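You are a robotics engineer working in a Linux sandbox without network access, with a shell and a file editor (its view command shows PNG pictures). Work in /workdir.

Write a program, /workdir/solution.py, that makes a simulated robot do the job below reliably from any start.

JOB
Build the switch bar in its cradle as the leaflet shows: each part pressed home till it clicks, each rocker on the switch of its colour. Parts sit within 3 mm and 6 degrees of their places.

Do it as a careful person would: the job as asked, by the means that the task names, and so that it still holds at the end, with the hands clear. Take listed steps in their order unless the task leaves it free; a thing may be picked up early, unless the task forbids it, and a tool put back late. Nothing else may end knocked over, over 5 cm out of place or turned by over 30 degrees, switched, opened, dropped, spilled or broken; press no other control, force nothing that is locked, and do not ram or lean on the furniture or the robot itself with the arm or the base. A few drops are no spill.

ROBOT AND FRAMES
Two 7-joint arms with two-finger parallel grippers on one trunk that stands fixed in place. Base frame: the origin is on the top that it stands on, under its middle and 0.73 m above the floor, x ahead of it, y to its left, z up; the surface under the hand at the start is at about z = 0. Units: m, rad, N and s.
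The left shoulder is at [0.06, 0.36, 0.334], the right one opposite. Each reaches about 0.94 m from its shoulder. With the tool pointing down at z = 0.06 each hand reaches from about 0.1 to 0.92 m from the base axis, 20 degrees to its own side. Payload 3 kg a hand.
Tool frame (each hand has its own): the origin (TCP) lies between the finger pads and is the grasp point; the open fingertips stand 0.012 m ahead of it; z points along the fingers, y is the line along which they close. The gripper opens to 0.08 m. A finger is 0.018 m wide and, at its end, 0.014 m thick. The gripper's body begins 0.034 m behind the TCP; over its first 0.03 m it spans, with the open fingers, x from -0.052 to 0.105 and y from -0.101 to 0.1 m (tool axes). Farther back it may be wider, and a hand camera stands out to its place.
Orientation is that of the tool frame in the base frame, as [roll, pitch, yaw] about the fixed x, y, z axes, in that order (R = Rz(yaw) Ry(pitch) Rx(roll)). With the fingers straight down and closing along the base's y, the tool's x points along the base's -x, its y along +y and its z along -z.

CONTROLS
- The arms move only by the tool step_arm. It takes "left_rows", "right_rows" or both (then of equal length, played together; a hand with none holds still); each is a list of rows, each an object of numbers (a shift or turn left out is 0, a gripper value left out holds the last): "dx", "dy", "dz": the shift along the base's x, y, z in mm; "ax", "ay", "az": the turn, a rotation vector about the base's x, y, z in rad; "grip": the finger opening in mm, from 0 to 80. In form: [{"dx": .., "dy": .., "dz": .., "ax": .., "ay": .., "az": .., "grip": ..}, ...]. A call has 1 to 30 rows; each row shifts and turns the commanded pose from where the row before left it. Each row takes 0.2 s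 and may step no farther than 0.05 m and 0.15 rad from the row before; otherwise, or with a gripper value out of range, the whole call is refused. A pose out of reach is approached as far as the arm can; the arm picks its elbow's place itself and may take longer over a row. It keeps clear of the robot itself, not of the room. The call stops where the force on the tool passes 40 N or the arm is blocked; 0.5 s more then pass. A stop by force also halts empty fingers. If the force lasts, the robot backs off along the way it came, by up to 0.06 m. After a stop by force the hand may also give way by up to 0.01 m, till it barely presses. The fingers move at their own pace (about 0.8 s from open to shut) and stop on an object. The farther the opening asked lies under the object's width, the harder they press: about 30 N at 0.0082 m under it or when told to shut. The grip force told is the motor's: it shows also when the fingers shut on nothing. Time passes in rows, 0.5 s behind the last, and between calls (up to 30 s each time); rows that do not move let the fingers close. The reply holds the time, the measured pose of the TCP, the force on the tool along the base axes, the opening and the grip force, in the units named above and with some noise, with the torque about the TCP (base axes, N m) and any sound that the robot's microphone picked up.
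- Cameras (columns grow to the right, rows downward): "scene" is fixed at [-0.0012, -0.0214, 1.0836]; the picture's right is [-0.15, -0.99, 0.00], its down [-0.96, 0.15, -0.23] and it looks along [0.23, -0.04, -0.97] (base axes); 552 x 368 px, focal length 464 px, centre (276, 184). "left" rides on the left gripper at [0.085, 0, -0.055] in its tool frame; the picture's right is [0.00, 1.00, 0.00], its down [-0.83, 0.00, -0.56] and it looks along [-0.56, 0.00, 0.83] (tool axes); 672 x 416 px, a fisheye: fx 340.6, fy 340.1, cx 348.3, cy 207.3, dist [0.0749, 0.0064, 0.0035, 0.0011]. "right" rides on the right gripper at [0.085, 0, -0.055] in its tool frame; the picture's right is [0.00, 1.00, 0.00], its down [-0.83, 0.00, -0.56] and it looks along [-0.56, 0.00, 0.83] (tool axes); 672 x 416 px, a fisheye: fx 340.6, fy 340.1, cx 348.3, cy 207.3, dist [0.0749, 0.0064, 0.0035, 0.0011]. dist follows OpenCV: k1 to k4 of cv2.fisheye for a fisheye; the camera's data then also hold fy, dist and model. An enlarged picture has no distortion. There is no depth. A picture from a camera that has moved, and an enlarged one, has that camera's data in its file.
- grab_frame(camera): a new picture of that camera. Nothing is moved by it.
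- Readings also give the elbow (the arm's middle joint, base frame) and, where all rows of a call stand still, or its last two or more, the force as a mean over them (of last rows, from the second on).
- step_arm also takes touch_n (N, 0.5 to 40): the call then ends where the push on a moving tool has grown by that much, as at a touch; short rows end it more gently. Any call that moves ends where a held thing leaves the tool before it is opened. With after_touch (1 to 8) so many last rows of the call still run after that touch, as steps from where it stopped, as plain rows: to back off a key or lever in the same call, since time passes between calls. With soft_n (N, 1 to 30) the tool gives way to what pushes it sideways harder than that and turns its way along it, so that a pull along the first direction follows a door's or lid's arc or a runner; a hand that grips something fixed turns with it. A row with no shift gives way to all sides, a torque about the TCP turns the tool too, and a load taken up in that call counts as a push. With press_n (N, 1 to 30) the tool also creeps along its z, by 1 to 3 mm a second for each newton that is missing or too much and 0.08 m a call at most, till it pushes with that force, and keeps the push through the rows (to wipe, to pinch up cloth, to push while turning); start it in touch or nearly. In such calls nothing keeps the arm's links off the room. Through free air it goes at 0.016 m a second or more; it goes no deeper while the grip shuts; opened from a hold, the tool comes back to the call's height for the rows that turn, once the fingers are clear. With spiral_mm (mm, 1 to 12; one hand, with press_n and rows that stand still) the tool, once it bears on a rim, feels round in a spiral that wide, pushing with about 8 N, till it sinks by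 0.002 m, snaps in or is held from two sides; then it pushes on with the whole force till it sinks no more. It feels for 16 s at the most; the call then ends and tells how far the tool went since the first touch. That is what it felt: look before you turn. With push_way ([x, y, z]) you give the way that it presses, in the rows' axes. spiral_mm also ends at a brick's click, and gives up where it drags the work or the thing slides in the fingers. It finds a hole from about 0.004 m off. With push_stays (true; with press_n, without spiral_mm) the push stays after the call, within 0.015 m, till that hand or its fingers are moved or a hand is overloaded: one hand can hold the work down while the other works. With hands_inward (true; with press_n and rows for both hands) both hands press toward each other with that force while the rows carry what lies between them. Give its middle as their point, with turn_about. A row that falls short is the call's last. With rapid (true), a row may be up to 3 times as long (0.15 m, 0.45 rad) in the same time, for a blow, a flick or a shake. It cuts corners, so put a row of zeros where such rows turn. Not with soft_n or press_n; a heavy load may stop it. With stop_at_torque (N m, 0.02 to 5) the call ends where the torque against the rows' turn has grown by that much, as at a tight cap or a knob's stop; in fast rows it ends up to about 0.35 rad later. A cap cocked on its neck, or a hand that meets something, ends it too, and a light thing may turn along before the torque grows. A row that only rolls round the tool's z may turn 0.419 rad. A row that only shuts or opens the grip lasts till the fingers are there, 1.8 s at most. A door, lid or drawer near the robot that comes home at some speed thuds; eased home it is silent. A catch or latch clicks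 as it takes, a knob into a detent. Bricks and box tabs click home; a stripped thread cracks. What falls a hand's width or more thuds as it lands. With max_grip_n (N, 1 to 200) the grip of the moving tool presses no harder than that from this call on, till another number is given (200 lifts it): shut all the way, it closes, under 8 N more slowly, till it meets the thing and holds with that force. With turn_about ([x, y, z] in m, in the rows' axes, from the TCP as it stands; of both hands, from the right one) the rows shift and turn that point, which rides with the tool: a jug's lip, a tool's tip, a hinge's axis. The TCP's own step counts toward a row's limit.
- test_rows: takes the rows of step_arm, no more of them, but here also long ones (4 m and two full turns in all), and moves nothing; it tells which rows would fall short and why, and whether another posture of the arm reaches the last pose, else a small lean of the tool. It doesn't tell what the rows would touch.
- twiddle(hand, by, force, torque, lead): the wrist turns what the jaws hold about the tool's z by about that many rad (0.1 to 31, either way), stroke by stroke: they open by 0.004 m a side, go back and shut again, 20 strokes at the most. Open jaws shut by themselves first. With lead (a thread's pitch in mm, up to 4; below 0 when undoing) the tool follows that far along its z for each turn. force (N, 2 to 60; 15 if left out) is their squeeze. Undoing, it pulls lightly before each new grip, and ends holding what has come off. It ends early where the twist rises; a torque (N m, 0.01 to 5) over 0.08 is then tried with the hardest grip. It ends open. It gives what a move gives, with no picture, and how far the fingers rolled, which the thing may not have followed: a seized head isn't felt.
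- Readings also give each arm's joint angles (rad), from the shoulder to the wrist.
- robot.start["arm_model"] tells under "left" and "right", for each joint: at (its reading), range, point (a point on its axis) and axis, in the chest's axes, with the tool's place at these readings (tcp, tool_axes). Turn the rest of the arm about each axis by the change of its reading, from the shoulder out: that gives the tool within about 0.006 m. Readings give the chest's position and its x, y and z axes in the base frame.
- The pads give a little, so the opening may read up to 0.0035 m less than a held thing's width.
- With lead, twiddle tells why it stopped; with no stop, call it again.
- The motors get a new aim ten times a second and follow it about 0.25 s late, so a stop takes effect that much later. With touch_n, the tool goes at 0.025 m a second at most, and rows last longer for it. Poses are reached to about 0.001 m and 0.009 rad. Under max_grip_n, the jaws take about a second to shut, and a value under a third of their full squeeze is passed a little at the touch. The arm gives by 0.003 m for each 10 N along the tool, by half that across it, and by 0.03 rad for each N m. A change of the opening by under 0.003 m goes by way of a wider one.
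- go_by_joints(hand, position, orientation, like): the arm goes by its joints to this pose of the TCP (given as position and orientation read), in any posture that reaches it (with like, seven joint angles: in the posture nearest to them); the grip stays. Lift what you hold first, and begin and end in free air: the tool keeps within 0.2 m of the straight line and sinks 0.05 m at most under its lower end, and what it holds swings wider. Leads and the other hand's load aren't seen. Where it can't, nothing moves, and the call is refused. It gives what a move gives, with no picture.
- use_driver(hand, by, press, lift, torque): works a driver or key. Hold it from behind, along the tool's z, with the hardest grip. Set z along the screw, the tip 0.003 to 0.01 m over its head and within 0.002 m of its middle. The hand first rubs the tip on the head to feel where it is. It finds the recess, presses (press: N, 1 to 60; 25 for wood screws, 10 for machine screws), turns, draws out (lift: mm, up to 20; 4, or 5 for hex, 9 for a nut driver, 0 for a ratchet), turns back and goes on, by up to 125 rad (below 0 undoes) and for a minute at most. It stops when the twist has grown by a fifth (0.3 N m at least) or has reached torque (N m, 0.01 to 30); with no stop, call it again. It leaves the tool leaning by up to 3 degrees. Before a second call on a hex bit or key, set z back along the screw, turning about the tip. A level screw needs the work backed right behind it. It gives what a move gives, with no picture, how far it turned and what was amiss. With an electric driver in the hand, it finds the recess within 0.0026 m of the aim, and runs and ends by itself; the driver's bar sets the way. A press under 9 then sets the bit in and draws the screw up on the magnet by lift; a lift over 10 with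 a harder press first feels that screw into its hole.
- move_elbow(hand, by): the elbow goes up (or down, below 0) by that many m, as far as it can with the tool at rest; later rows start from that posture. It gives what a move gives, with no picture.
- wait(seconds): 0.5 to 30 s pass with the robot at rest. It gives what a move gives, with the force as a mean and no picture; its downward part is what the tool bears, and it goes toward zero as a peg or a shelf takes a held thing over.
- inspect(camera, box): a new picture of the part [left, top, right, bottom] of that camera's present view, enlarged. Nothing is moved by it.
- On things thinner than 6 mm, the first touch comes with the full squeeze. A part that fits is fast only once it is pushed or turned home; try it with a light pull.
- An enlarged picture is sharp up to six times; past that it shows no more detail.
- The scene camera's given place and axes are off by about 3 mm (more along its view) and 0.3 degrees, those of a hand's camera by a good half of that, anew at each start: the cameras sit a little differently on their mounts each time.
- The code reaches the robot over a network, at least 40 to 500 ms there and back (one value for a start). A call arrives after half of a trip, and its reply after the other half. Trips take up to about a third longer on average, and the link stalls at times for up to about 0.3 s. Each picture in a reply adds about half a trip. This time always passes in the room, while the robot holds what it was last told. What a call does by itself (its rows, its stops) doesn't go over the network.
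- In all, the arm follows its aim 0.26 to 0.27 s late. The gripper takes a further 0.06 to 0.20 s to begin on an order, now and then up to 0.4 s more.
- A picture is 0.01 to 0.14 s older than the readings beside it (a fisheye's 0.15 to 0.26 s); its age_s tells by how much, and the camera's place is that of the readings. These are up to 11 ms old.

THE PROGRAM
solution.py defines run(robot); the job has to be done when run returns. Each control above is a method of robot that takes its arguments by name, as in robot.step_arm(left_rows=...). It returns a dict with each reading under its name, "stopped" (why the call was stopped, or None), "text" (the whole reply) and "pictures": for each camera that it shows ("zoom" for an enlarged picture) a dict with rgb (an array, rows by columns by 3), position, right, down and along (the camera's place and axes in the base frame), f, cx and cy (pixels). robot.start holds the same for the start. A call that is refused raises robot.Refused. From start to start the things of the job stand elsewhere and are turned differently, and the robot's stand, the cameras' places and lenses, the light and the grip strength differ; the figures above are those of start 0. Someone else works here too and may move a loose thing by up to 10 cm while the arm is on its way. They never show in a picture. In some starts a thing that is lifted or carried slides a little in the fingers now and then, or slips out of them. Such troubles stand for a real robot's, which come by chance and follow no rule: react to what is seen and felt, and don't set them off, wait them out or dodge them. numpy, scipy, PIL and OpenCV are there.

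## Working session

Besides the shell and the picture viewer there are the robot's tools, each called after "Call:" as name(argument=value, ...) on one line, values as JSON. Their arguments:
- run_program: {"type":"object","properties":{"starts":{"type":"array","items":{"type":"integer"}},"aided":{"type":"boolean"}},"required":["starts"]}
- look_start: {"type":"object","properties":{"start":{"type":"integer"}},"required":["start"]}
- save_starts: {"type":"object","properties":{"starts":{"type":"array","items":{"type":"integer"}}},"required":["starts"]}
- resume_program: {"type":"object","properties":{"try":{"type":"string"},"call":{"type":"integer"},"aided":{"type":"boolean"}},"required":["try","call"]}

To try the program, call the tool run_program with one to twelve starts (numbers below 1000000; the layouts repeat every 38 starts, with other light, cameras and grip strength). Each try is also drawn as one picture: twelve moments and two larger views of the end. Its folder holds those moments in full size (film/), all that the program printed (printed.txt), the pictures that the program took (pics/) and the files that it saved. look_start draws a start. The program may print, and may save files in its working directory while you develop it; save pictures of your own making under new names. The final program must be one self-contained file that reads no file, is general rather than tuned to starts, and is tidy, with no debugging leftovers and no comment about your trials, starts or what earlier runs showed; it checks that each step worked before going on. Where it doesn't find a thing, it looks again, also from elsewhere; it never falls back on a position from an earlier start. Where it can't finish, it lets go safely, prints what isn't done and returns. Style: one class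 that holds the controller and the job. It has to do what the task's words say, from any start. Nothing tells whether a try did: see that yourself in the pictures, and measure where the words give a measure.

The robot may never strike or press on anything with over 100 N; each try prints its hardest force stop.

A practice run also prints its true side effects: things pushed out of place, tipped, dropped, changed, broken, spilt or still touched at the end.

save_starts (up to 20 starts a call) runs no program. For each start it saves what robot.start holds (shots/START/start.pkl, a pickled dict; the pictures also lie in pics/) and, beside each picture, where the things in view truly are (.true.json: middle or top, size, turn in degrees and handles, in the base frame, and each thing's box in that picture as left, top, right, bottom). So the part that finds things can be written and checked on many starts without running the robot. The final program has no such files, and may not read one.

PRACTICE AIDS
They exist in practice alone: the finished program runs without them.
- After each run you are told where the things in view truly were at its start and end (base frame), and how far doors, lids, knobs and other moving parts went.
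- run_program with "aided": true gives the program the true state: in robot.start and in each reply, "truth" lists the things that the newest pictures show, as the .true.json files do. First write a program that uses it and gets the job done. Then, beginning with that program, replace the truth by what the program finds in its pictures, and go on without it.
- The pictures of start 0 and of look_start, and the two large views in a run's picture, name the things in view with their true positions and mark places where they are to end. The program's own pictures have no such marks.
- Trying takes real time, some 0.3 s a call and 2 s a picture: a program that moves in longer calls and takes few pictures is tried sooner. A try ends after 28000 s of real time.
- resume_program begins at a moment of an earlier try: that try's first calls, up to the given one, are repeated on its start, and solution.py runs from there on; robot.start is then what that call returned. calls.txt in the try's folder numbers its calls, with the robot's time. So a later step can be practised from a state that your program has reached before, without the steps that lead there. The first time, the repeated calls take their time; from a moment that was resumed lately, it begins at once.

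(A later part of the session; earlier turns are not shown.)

Call:
run_program(starts=[52,53,54,55,56,57,58,59,60,61,62,63], aided=true)

```text
start 52: the program ran to its end; ended at 32 s after 18 calls; force stops 0; side effects: none; picture: runs/011_start52/film.png
truly, at the start (base frame, m): grey back box middle [0.398, -0.108, 0.013], turned -82.0 degrees; red terminal strip middle [0.413, -0.309, 0.008], turned -147.0 degrees; blue terminal strip middle [0.471, -0.452, 0.008], turned -165.0 degrees; black grid middle [0.49, 0.0, 0.015], turned -90.0 degrees; black pilot module middle [0.435, 0.114, 0.014], turned 2.0 degrees; red switch module middle [0.208, -0.122, 0.013], turned -48.0 degrees; blue switch module middle [0.236, 0.103, 0.013], turned 116.0 degrees; grey dimmer module middle [0.204, -0.051, 0.014], turned -161.0 degrees; white outlet module middle [0.315, 0.065, 0.011], turned -31.0 degrees; white outlet module middle [0.396, 0.029, 0.011], turned -55.0 degrees; white face plate middle [0.49, -0.22, 0.015], turned -90.0 degrees; orange lens middle [0.355, -0.246, 0.007], turned -34.0 degrees; red rocker middle [0.131, -0.104, 0.006], turned -169.0 degrees; blue rocker middle [0.19, -0.37, 0.006], turned 17.0 degrees; cream dimmer knob middle [0.282, -0.266, 0.008], turned -98.0 degrees; switch bar leaflet middle [0.635, -0.1, 0.133], turned -90.0 degrees
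truly, at the end (base frame, m): grey back box middle [0.398, -0.108, 0.013], turned -82.0 degrees; red terminal strip middle [0.413, -0.309, 0.008], turned -147.0 degrees; blue terminal strip middle [0.471, -0.452, 0.008], turned -165.0 degrees; black grid middle [0.49, 0.0, 0.015], turned -90.0 degrees; black pilot module middle [0.435, 0.114, 0.014], turned 2.0 degrees; red switch module middle [0.208, -0.122, 0.013], turned -48.0 degrees; blue switch module middle [0.236, 0.103, 0.013], turned 116.0 degrees; grey dimmer module middle [0.204, -0.051, 0.014], turned -161.0 degrees; white outlet module middle [0.315, 0.065, 0.011], turned -31.0 degrees; white outlet module middle [0.396, 0.029, 0.011], turned -55.0 degrees; white face plate middle [0.49, -0.22, 0.015], turned -90.0 degrees; orange lens middle [0.355, -0.246, 0.007], turned -34.0 degrees; red rocker middle [0.131, -0.104, 0.006], turned -169.0 degrees; blue rocker middle [0.19, -0.37, 0.006], turned 17.0 degrees; cream dimmer knob middle [0.282, -0.266, 0.008], turned -98.0 degrees; yellow bulb middle [0.435, 0.51, 0.041], turned -90.0 degrees

start 53: the program ran to its end; ended at 31 s after 18 calls; force stops 0; side effects: none; picture: runs/011_start53/film.png
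truly, at the start (base frame, m): grey back box middle [0.395, 0.023, 0.013], turned -84.0 degrees; red terminal strip middle [0.515, -0.281, 0.008], turned -164.0 degrees; blue terminal strip middle [0.211, -0.052, 0.008], turned -154.0 degrees; black grid middle [0.484, 0.077, 0.015], turned -89.0 degrees; black pilot module middle [0.378, 0.17, 0.014], turned -128.0 degrees; red switch module middle [0.14, 0.061, 0.013], turned -44.0 degrees; blue switch module middle [0.166, 0.166, 0.013], turned -68.0 degrees; grey dimmer module middle [0.17, 0.243, 0.014], turned 136.0 degrees; white outlet module middle [0.467, 0.236, 0.011], turned -120.0 degrees; white outlet module middle [0.254, 0.225, 0.011], turned -106.0 degrees; white face plate middle [0.488, -0.143, 0.015], turned -89.0 degrees; orange lens middle [0.41, -0.188, 0.007], turned 123.0 degrees; red rocker middle [0.465, -0.367, 0.006], turned 42.0 degrees; blue rocker middle [0.37, -0.147, 0.006], turned 103.0 degrees; cream dimmer knob middle [0.266, -0.229, 0.008], turned -86.0 degrees; switch bar leaflet middle [0.636, -0.01, 0.133], turned -90.0 degrees
truly, at the end (base frame, m): grey back box middle [0.395, 0.023, 0.013], turned -84.0 degrees; red terminal strip middle [0.515, -0.281, 0.008], turned -164.0 degrees; blue terminal strip middle [0.211, -0.052, 0.008], turned -154.0 degrees; black grid middle [0.484, 0.077, 0.015], turned -89.0 degrees; black pilot module middle [0.378, 0.17, 0.014], turned -128.0 degrees; red switch module middle [0.14, 0.061, 0.013], turned -44.0 degrees; blue switch module middle [0.166, 0.166, 0.013], turned -68.0 degrees; grey dimmer module middle [0.17, 0.243, 0.014], turned 136.0 degrees; white outlet module middle [0.467, 0.236, 0.011], turned -120.0 degrees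; white outlet module middle [0.254, 0.225, 0.011], turned -106.0 degrees; white face plate middle [0.488, -0.143, 0.015], turned -89.0 degrees; orange lens middle [0.41, -0.188, 0.007], turned 123.0 degrees; red rocker middle [0.465, -0.367, 0.006], turned 42.0 degrees; blue rocker middle [0.37, -0.147, 0.006], turned 103.0 degrees; cream dimmer knob middle [0.266, -0.229, 0.008], turned -86.0 degrees; red fuse middle [0.42, 0.425, 0.014], turned -90.0 degrees

start 54: the program ran to its end; ended at 34 s after 18 calls; force stops 0; side effects: none; picture: runs/011_start54/film.png
truly, at the start (base frame, m): grey back box middle [0.345, -0.069, 0.013], turned -96.0 degrees; red terminal strip middle [0.131, 0.028, 0.008], turned 25.0 degrees; blue terminal strip middle [0.301, -0.328, 0.008], turned -146.0 degrees; black grid middle [0.44, 0.05, 0.015], turned -90.0 degrees; black pilot module middle [0.112, 0.204, 0.014], turned -135.0 degrees; red switch module middle [0.258, 0.111, 0.013], turned -84.0 degrees; blue switch module middle [0.348, 0.109, 0.013], turned 3.0 degrees; grey dimmer module middle [0.139, -0.028, 0.014], turned -97.0 degrees; white outlet module middle [0.094, 0.089, 0.011], turned 106.0 degrees; white outlet module middle [0.425, 0.195, 0.011], turned 130.0 degrees; white face plate middle [0.44, -0.17, 0.015], turned -90.0 degrees; orange lens middle [0.292, -0.44, 0.007], turned 179.0 degrees; red rocker middle [0.147, -0.11, 0.006], turned 69.0 degrees; blue rocker middle [0.054, -0.146, 0.006], turned -124.0 degrees; cream dimmer knob middle [0.272, 0.156, 0.008], turned 154.0 degrees; switch bar leaflet middle [0.589, -0.068, 0.133], turned -90.0 degrees
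truly, at the end (base frame, m): grey back box middle [0.345, -0.069, 0.013], turned -96.0 degrees; red terminal strip middle [0.131, 0.028, 0.008], turned 25.0 degrees; blue terminal strip middle [0.301, -0.328, 0.008], turned -146.0 degrees; black grid middle [0.44, 0.05, 0.015], turned -90.0 degrees; black pilot module middle [0.112, 0.204, 0.014], turned -135.0 degrees; red switch module middle [0.258, 0.111, 0.013], turned -84.0 degrees; blue switch module middle [0.348, 0.109, 0.013], turned 3.0 degrees; grey dimmer module middle [0.139, -0.028, 0.014], turned -97.0 degrees; white outlet module middle [0.094, 0.089, 0.011], turned 106.0 degrees; white outlet module middle [0.425, 0.195, 0.011], turned 130.0 degrees; white face plate middle [0.44, -0.17, 0.015], turned -90.0 degrees; orange lens middle [0.292, -0.44, 0.007], turned 179.0 degrees; red rocker middle [0.147, -0.11, 0.006], turned 69.0 degrees; blue rocker middle [0.054, -0.146, 0.006], turned -124.0 degrees; cream dimmer knob middle [0.272, 0.156, 0.008], turned 154.0 degrees; yellow bulb middle [0.385, 0.56, 0.041], turned -90.0 degrees

start 55: the program ran to its end; ended at 38 s after 18 calls; force stops 0; side effects: none; picture: runs/011_start55/film.png
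truly, at the start (base frame, m): grey back box middle [0.399, -0.149, 0.013], turned -91.0 degrees; red terminal strip middle [0.324, -0.33, 0.008], turned 73.0 degrees; blue terminal strip middle [0.185, -0.055, 0.008], turned -65.0 degrees; black grid middle [0.485, -0.023, 0.015], turned -92.0 degrees; black pilot module middle [0.513, 0.205, 0.014], turned 111.0 degrees; red switch module middle [0.223, 0.028, 0.013], turned -10.0 degrees; blue switch module middle [0.156, -0.144, 0.013], turned 151.0 degrees; grey dimmer module middle [0.133, 0.159, 0.014], turned 115.0 degrees; white outlet module middle [0.404, 0.111, 0.011], turned 68.0 degrees; white outlet module middle [0.305, 0.107, 0.011], turned 56.0 degrees; white face plate middle [0.479, -0.243, 0.015], turned -92.0 degrees; orange lens middle [0.287, -0.422, 0.007], turned -32.0 degrees; red rocker middle [0.212, -0.327, 0.006], turned -60.0 degrees; blue rocker middle [0.444, -0.455, 0.006], turned -125.0 degrees; cream dimmer knob middle [0.175, -0.201, 0.008], turned -78.0 degrees; switch bar leaflet middle [0.645, -0.096, 0.133], turned -89.0 degrees
truly, at the end (base frame, m): grey back box middle [0.399, -0.149, 0.013], turned -91.0 degrees; red terminal strip middle [0.324, -0.33, 0.008], turned 73.0 degrees; blue terminal strip middle [0.185, -0.055, 0.008], turned -65.0 degrees; black grid middle [0.485, -0.023, 0.015], turned -92.0 degrees; black pilot module middle [0.513, 0.205, 0.014], turned 111.0 degrees; red switch module middle [0.223, 0.028, 0.013], turned -10.0 degrees; blue switch module middle [0.156, -0.144, 0.013], turned 151.0 degrees; grey dimmer module middle [0.133, 0.159, 0.014], turned 115.0 degrees; white outlet module middle [0.404, 0.111, 0.011], turned 68.0 degrees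; white outlet module middle [0.305, 0.107, 0.011], turned 56.0 degrees; white face plate middle [0.479, -0.243, 0.015], turned -92.0 degrees; orange lens middle [0.287, -0.422, 0.007], turned -32.0 degrees; red rocker middle [0.212, -0.327, 0.006], turned -60.0 degrees; blue rocker middle [0.444, -0.455, 0.006], turned -125.0 degrees; cream dimmer knob middle [0.175, -0.201, 0.008], turned -78.0 degrees; yellow bulb middle [0.435, 0.51, 0.041], turned -90.0 degrees

start 56: the program ran to its end; ended at 32 s after 18 calls; force stops 0; side effects: none; picture: runs/011_start56/film.png
truly, at the start (base frame, m): grey back box middle [0.178, 0.039, 0.013], turned -85.0 degrees; red terminal strip middle [0.171, -0.308, 0.008], turned -100.0 degrees; blue terminal strip middle [0.228, -0.489, 0.008], turned -121.0 degrees; black grid middle [0.482, -0.07, 0.015], turned -90.0 degrees; black pilot module middle [0.41, -0.059, 0.014], turned 124.0 degrees; red switch module middle [0.29, -0.03, 0.013], turned -37.0 degrees; blue switch module middle [0.163, -0.14, 0.013], turned 69.0 degrees; grey dimmer module middle [0.208, -0.2, 0.014], turned 169.0 degrees; white outlet module middle [0.399, 0.036, 0.011], turned -71.0 degrees; white outlet module middle [0.487, 0.135, 0.011], turned -37.0 degrees; white face plate middle [0.483, -0.29, 0.015], turned -90.0 degrees; orange lens middle [0.382, -0.117, 0.007], turned 97.0 degrees; red rocker middle [0.392, -0.269, 0.006], turned 79.0 degrees; blue rocker middle [0.509, -0.437, 0.006], turned 62.0 degrees; cream dimmer knob middle [0.367, -0.346, 0.008], turned -122.0 degrees; switch bar leaflet middle [0.644, -0.207, 0.133], turned -89.0 degrees
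truly, at the end (base frame, m): grey back box middle [0.178, 0.039, 0.013], turned -85.0 degrees; red terminal strip middle [0.171, -0.308, 0.008], turned -100.0 degrees; blue terminal strip middle [0.228, -0.489, 0.008], turned -121.0 degrees; black grid middle [0.482, -0.07, 0.015], turned -90.0 degrees; black pilot module middle [0.41, -0.059, 0.014], turned 124.0 degrees; red switch module middle [0.29, -0.03, 0.013], turned -37.0 degrees; blue switch module middle [0.163, -0.14, 0.013], turned 69.0 degrees; grey dimmer module middle [0.208, -0.2, 0.014], turned 169.0 degrees; white outlet module middle [0.399, 0.036, 0.011], turned -71.0 degrees; white outlet module middle [0.487, 0.135, 0.011], turned -37.0 degrees; white face plate middle [0.483, -0.29, 0.015], turned -90.0 degrees; orange lens middle [0.382, -0.117, 0.007], turned 97.0 degrees; red rocker middle [0.392, -0.269, 0.006], turned 79.0 degrees; blue rocker middle [0.509, -0.437, 0.006], turned 62.0 degrees; cream dimmer knob middle [0.367, -0.346, 0.008], turned -122.0 degrees; yellow bulb middle [0.435, 0.41, 0.041], turned -90.0 degrees

start 57: the program ran to its end; ended at 32 s after 18 calls; force stops 0; side effects: none; picture: runs/011_start57/film.png
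truly, at the start (base frame, m): grey back box middle [0.397, -0.13, 0.013], turned -101.0 degrees; red terminal strip middle [0.176, -0.049, 0.008], turned 177.0 degrees; blue terminal strip middle [0.393, -0.373, 0.008], turned 106.0 degrees; black grid middle [0.499, -0.039, 0.015], turned -92.0 degrees; black pilot module middle [0.156, 0.023, 0.014], turned -13.0 degrees; red switch module middle [0.183, -0.195, 0.013], turned 36.0 degrees; blue switch module middle [0.583, 0.157, 0.013], turned 36.0 degrees; grey dimmer module middle [0.457, 0.124, 0.014], turned -35.0 degrees; white outlet module middle [0.33, 0.088, 0.011], turned 58.0 degrees; white outlet module middle [0.375, 0.032, 0.011], turned -138.0 degrees; white face plate middle [0.491, -0.259, 0.015], turned -92.0 degrees; orange lens middle [0.238, -0.136, 0.007], turned 95.0 degrees; red rocker middle [0.203, 0.018, 0.006], turned 4.0 degrees; blue rocker middle [0.318, -0.41, 0.006], turned -112.0 degrees; cream dimmer knob middle [0.048, -0.229, 0.008], turned -174.0 degrees; switch bar leaflet middle [0.647, -0.096, 0.133], turned -90.0 degrees
truly, at the end (base frame, m): grey back box middle [0.397, -0.13, 0.013], turned -101.0 degrees; red terminal strip middle [0.176, -0.049, 0.008], turned 177.0 degrees; blue terminal strip middle [0.393, -0.373, 0.008], turned 106.0 degrees; black grid middle [0.499, -0.039, 0.015], turned -92.0 degrees; black pilot module middle [0.156, 0.023, 0.014], turned -13.0 degrees; red switch module middle [0.183, -0.195, 0.013], turned 36.0 degrees; blue switch module middle [0.583, 0.157, 0.013], turned 36.0 degrees; grey dimmer module middle [0.457, 0.124, 0.014], turned -35.0 degrees; white outlet module middle [0.33, 0.088, 0.011], turned 58.0 degrees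; white outlet module middle [0.375, 0.032, 0.011], turned -138.0 degrees; white face plate middle [0.491, -0.259, 0.015], turned -92.0 degrees; orange lens middle [0.238, -0.136, 0.007], turned 95.0 degrees; red rocker middle [0.203, 0.018, 0.006], turned 4.0 degrees; blue rocker middle [0.318, -0.41, 0.006], turned -112.0 degrees; cream dimmer knob middle [0.048, -0.229, 0.008], turned -174.0 degrees; yellow bulb middle [0.435, 0.51, 0.041], turned -90.0 degrees

start 58: the program ran to its end; ended at 29 s after 18 calls; force stops 0; side effects: none; picture: runs/011_start58/film.png
truly, at the start (base frame, m): grey back box middle [0.395, 0.073, 0.013], turned -96.0 degrees; red terminal strip middle [0.17, -0.168, 0.008], turned 133.0 degrees; blue terminal strip middle [0.4, -0.108, 0.008], turned 59.0 degrees; black grid middle [0.481, 0.164, 0.015], turned -89.0 degrees; black pilot module middle [0.334, 0.266, 0.014], turned -115.0 degrees; red switch module middle [0.491, 0.348, 0.013], turned -45.0 degrees; blue switch module middle [0.179, 0.083, 0.013], turned 78.0 degrees; grey dimmer module middle [0.245, 0.248, 0.014], turned -153.0 degrees; white outlet module middle [0.389, 0.29, 0.011], turned -11.0 degrees; white outlet module middle [0.106, 0.098, 0.011], turned 146.0 degrees; white face plate middle [0.485, -0.056, 0.015], turned -89.0 degrees; orange lens middle [0.208, 0.021, 0.007], turned -99.0 degrees; red rocker middle [0.313, -0.082, 0.006], turned -55.0 degrees; blue rocker middle [0.38, -0.206, 0.006], turned 45.0 degrees; cream dimmer knob middle [0.188, 0.133, 0.008], turned -37.0 degrees; switch bar leaflet middle [0.636, 0.09, 0.133], turned -90.0 degrees
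truly, at the end (base frame, m): grey back box middle [0.395, 0.073, 0.013], turned -96.0 degrees; red terminal strip middle [0.17, -0.168, 0.008], turned 133.0 degrees; blue terminal strip middle [0.4, -0.108, 0.008], turned 59.0 degrees; black grid middle [0.481, 0.164, 0.015], turned -89.0 degrees; black pilot module middle [0.334, 0.266, 0.014], turned -115.0 degrees; red switch module middle [0.491, 0.348, 0.013], turned -45.0 degrees; blue switch module middle [0.179, 0.083, 0.013], turned 78.0 degrees; grey dimmer module middle [0.245, 0.248, 0.014], turned -153.0 degrees; white outlet module middle [0.389, 0.29, 0.011], turned -11.0 degrees; white outlet module middle [0.106, 0.098, 0.011], turned 146.0 degrees; white face plate middle [0.485, -0.056, 0.015], turned -89.0 degrees; orange lens middle [0.208, 0.021, 0.007], turned -99.0 degrees; red rocker middle [0.313, -0.082, 0.006], turned -55.0 degrees; blue rocker middle [0.38, -0.206, 0.006], turned 45.0 degrees; cream dimmer knob middle [0.188, 0.133, 0.008], turned -37.0 degrees; black skirt ring middle [0.405, 0.465, 0.014], turned -90.0 degrees

start 59: the program ran to its end; ended at 28 s after 18 calls; force stops 0; side effects: none; picture: runs/011_start59/film.png
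truly, at the start (base frame, m): grey back box middle [0.389, -0.063, 0.013], turned -94.0 degrees; red terminal strip middle [0.361, -0.311, 0.008], turned 66.0 degrees; blue terminal strip middle [0.142, -0.019, 0.008], turned 35.0 degrees; black grid middle [0.484, 0.036, 0.015], turned -89.0 degrees; black pilot module middle [0.206, -0.018, 0.014], turned -157.0 degrees; red switch module middle [0.144, 0.13, 0.013], turned 79.0 degrees; blue switch module middle [0.15, 0.197, 0.013], turned -124.0 degrees; grey dimmer module middle [0.34, 0.094, 0.014], turned -29.0 degrees; white outlet module middle [0.479, 0.206, 0.011], turned -8.0 degrees; white outlet module middle [0.167, 0.045, 0.011], turned 179.0 degrees; white face plate middle [0.489, -0.184, 0.015], turned -89.0 degrees; red rocker middle [0.203, -0.264, 0.006], turned -141.0 degrees; blue rocker middle [0.155, -0.232, 0.006], turned -19.0 degrees; cream dimmer knob middle [0.358, -0.203, 0.008], turned 140.0 degrees; switch bar leaflet middle [0.643, -0.047, 0.133], turned -91.0 degrees; black skirt ring middle [0.405, 0.315, 0.014], turned -90.0 degrees
truly, at the end (base frame, m): grey back box middle [0.389, -0.063, 0.013], turned -94.0 degrees; red terminal strip middle [0.361, -0.311, 0.008], turned 66.0 degrees; blue terminal strip middle [0.142, -0.019, 0.008], turned 35.0 degrees; black grid middle [0.484, 0.036, 0.015], turned -89.0 degrees; black pilot module middle [0.206, -0.018, 0.014], turned -157.0 degrees; red switch module middle [0.144, 0.13, 0.013], turned 79.0 degrees; blue switch module middle [0.15, 0.197, 0.013], turned -124.0 degrees; grey dimmer module middle [0.34, 0.094, 0.014], turned -29.0 degrees; white outlet module middle [0.479, 0.206, 0.011], turned -8.0 degrees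; white outlet module middle [0.167, 0.045, 0.011], turned 179.0 degrees; white face plate middle [0.489, -0.184, 0.015], turned -89.0 degrees; orange lens middle [0.209, -0.215, 0.007], turned 106.0 degrees; red rocker middle [0.203, -0.264, 0.006], turned -141.0 degrees; blue rocker middle [0.155, -0.232, 0.006], turned -19.0 degrees; cream dimmer knob middle [0.358, -0.203, 0.008], turned 140.0 degrees; yellow bulb middle [0.435, 0.56, 0.041], turned -90.0 degrees

start 60: the program ran to its end; ended at 29 s after 18 calls; force stops 0; side effects: none; picture: runs/011_start60/film.png
truly, at the start (base frame, m): grey back box middle [0.164, -0.138, 0.013], turned 94.0 degrees; red terminal strip middle [0.334, -0.328, 0.008], turned -118.0 degrees; blue terminal strip middle [0.377, -0.254, 0.008], turned -12.0 degrees; black grid middle [0.49, 0.1, 0.015], turned -90.0 degrees; black pilot module middle [0.381, -0.009, 0.014], turned -173.0 degrees; red switch module middle [0.193, 0.06, 0.013], turned -94.0 degrees; blue switch module middle [0.398, 0.051, 0.013], turned -150.0 degrees; grey dimmer module middle [0.396, 0.125, 0.014], turned 157.0 degrees; white outlet module middle [0.342, 0.167, 0.011], turned 150.0 degrees; white face plate middle [0.49, -0.12, 0.015], turned -90.0 degrees; orange lens middle [0.345, -0.159, 0.007], turned 168.0 degrees; red rocker middle [0.326, -0.214, 0.006], turned -69.0 degrees; blue rocker middle [0.453, -0.276, 0.006], turned -62.0 degrees; cream dimmer knob middle [0.205, -0.006, 0.008], turned -136.0 degrees; switch bar leaflet middle [0.639, 0.008, 0.133], turned -89.0 degrees; brass lamp shell middle [0.405, 0.295, 0.013], turned -90.0 degrees
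truly, at the end (base frame, m): grey back box middle [0.164, -0.138, 0.013], turned 94.0 degrees; red terminal strip middle [0.334, -0.328, 0.008], turned -118.0 degrees; blue terminal strip middle [0.377, -0.254, 0.008], turned -12.0 degrees; black grid middle [0.49, 0.1, 0.015], turned -90.0 degrees; black pilot module middle [0.381, -0.009, 0.014], turned -173.0 degrees; red switch module middle [0.193, 0.06, 0.013], turned -94.0 degrees; blue switch module middle [0.398, 0.051, 0.013], turned -150.0 degrees; grey dimmer module middle [0.396, 0.125, 0.014], turned 157.0 degrees; white outlet module middle [0.342, 0.167, 0.011], turned 150.0 degrees; white outlet module middle [0.207, 0.192, 0.011], turned 52.0 degrees; white face plate middle [0.49, -0.12, 0.015], turned -90.0 degrees; orange lens middle [0.345, -0.159, 0.007], turned 168.0 degrees; red rocker middle [0.326, -0.214, 0.006], turned -69.0 degrees; blue rocker middle [0.453, -0.276, 0.006], turned -62.0 degrees; cream dimmer knob middle [0.205, -0.006, 0.008], turned -136.0 degrees; red fuse middle [0.42, 0.425, 0.014], turned -90.0 degrees

start 61: the program ran to its end; ended at 35 s after 18 calls; force stops 0; side effects: none; picture: runs/011_start61/film.png
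truly, at the start (base frame, m): grey back box middle [0.413, -0.016, 0.013], turned -90.0 degrees; red terminal strip middle [0.176, -0.05, 0.008], turned 81.0 degrees; blue terminal strip middle [0.243, -0.303, 0.008], turned 169.0 degrees; black grid middle [0.49, 0.1, 0.015], turned -90.0 degrees; black pilot module middle [0.466, 0.27, 0.014], turned 24.0 degrees; red switch module middle [0.095, 0.101, 0.013], turned -147.0 degrees; blue switch module middle [0.168, 0.048, 0.013], turned -12.0 degrees; grey dimmer module middle [0.415, 0.151, 0.014], turned 19.0 degrees; white outlet module middle [0.356, 0.23, 0.011], turned 85.0 degrees; white outlet module middle [0.315, -0.17, 0.011], turned 133.0 degrees; white face plate middle [0.49, -0.12, 0.015], turned -90.0 degrees; orange lens middle [0.388, -0.198, 0.007], turned 39.0 degrees; red rocker middle [0.231, -0.115, 0.006], turned 93.0 degrees; blue rocker middle [0.153, -0.163, 0.006], turned 171.0 degrees; cream dimmer knob middle [0.524, -0.249, 0.008], turned -96.0 degrees; switch bar leaflet middle [0.636, -0.01, 0.133], turned -90.0 degrees
truly, at the end (base frame, m): grey back box middle [0.413, -0.016, 0.013], turned -90.0 degrees; red terminal strip middle [0.176, -0.05, 0.008], turned 81.0 degrees; blue terminal strip middle [0.243, -0.303, 0.008], turned 169.0 degrees; black grid middle [0.49, 0.1, 0.015], turned -90.0 degrees; black pilot module middle [0.466, 0.27, 0.014], turned 24.0 degrees; red switch module middle [0.095, 0.101, 0.013], turned -147.0 degrees; blue switch module middle [0.168, 0.048, 0.013], turned -12.0 degrees; grey dimmer module middle [0.415, 0.151, 0.014], turned 19.0 degrees; white outlet module middle [0.356, 0.23, 0.011], turned 85.0 degrees; white outlet module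 middle [0.315, -0.17, 0.011], turned 133.0 degrees; white face plate middle [0.49, -0.12, 0.015], turned -90.0 degrees; orange lens middle [0.388, -0.198, 0.007], turned 39.0 degrees; red rocker middle [0.231, -0.115, 0.006], turned 93.0 degrees; blue rocker middle [0.153, -0.163, 0.006], turned 171.0 degrees; cream dimmer knob middle [0.524, -0.249, 0.008], turned -96.0 degrees; blue fuse middle [0.42, 0.475, 0.014], turned -90.0 degrees

start 62: the program ran to its end; ended at 30 s after 18 calls; force stops 0; side effects: none; picture: runs/011_start62/film.png
truly, at the start (base frame, m): grey back box middle [0.158, -0.108, 0.013], turned -110.0 degrees; red terminal strip middle [0.377, -0.134, 0.008], turned 123.0 degrees; blue terminal strip middle [0.392, 0.035, 0.008], turned -82.0 degrees; black grid middle [0.487, 0.115, 0.015], turned -90.0 degrees; black pilot module middle [0.247, 0.247, 0.014], turned -23.0 degrees; red switch module middle [0.21, 0.339, 0.013], turned 118.0 degrees; blue switch module middle [0.393, 0.144, 0.013], turned -40.0 degrees; grey dimmer module middle [0.158, 0.047, 0.014], turned -138.0 degrees; white outlet module middle [0.182, 0.166, 0.011], turned -68.0 degrees; white outlet module middle [0.264, -0.058, 0.011], turned -176.0 degrees; white face plate middle [0.485, -0.105, 0.015], turned -90.0 degrees; orange lens middle [0.404, 0.221, 0.007], turned -122.0 degrees; red rocker middle [0.256, -0.131, 0.006], turned -23.0 degrees; blue rocker middle [0.309, -0.08, 0.006], turned 145.0 degrees; cream dimmer knob middle [0.413, -0.063, 0.008], turned 128.0 degrees; switch bar leaflet middle [0.638, 0.107, 0.133], turned -90.0 degrees
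truly, at the end (base frame, m): grey back box middle [0.158, -0.108, 0.013], turned -110.0 degrees; red terminal strip middle [0.377, -0.134, 0.008], turned 123.0 degrees; blue terminal strip middle [0.392, 0.035, 0.008], turned -82.0 degrees; black grid middle [0.487, 0.115, 0.015], turned -90.0 degrees; black pilot module middle [0.247, 0.247, 0.014], turned -23.0 degrees; red switch module middle [0.21, 0.339, 0.013], turned 118.0 degrees; blue switch module middle [0.393, 0.144, 0.013], turned -40.0 degrees; grey dimmer module middle [0.158, 0.047, 0.014], turned -138.0 degrees; white outlet module middle [0.182, 0.166, 0.011], turned -68.0 degrees; white outlet module middle [0.264, -0.058, 0.011], turned -176.0 degrees; white face plate middle [0.485, -0.105, 0.015], turned -90.0 degrees; orange lens middle [0.404, 0.221, 0.007], turned -122.0 degrees; red rocker middle [0.256, -0.131, 0.006], turned -23.0 degrees; blue rocker middle [0.309, -0.08, 0.006], turned 145.0 degrees; cream dimmer knob middle [0.413, -0.063, 0.008], turned 128.0 degrees; black skirt ring middle [0.405, 0.465, 0.014], turned -90.0 degrees

start 63: the program ran to its end; ended at 29 s after 18 calls; force stops 0; side effects: none; picture: runs/011_start63/film.png
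truly, at the start (base frame, m): grey back box middle [0.386, -0.026, 0.013], turned -89.0 degrees; red terminal strip middle [0.316, -0.207, 0.008], turned -14.0 degrees; blue terminal strip middle [0.542, -0.245, 0.008], turned -27.0 degrees; black grid middle [0.49, 0.1, 0.015], turned -90.0 degrees; black pilot module middle [0.209, -0.031, 0.014], turned 94.0 degrees; red switch module middle [0.16, 0.072, 0.013], turned -164.0 degrees; blue switch module middle [0.092, 0.107, 0.013], turned 68.0 degrees; grey dimmer module middle [0.33, 0.199, 0.014], turned 5.0 degrees; white outlet module middle [0.478, 0.348, 0.011], turned -74.0 degrees; white outlet module middle [0.493, 0.247, 0.011], turned 35.0 degrees; white face plate middle [0.49, -0.12, 0.015], turned -90.0 degrees; orange lens middle [0.225, -0.143, 0.007], turned -38.0 degrees; red rocker middle [0.114, -0.048, 0.006], turned -17.0 degrees; blue rocker middle [0.286, -0.345, 0.006], turned 123.0 degrees; cream dimmer knob middle [0.459, -0.355, 0.008], turned -103.0 degrees; switch bar leaflet middle [0.645, 0.03, 0.133], turned -90.0 degrees
truly, at the end (base frame, m): grey back box middle [0.386, -0.026, 0.013], turned -89.0 degrees; red terminal strip middle [0.316, -0.207, 0.008], turned -14.0 degrees; blue terminal strip middle [0.542, -0.245, 0.008], turned -27.0 degrees; black grid middle [0.49, 0.1, 0.015], turned -90.0 degrees; black pilot module middle [0.209, -0.031, 0.014], turned 94.0 degrees; red switch module middle [0.16, 0.072, 0.013], turned -164.0 degrees; blue switch module middle [0.092, 0.107, 0.013], turned 68.0 degrees; grey dimmer module middle [0.33, 0.199, 0.014], turned 5.0 degrees; white outlet module middle [0.478, 0.348, 0.011], turned -74.0 degrees; white outlet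 module middle [0.493, 0.247, 0.011], turned 35.0 degrees; white face plate middle [0.49, -0.12, 0.015], turned -90.0 degrees; orange lens middle [0.225, -0.143, 0.007], turned -38.0 degrees; red rocker middle [0.114, -0.048, 0.006], turned -17.0 degrees; blue rocker middle [0.286, -0.345, 0.006], turned 123.0 degrees; cream dimmer knob middle [0.459, -0.355, 0.008], turned -103.0 degrees; blue fuse middle [0.42, 0.475, 0.014], turned -90.0 degrees
```

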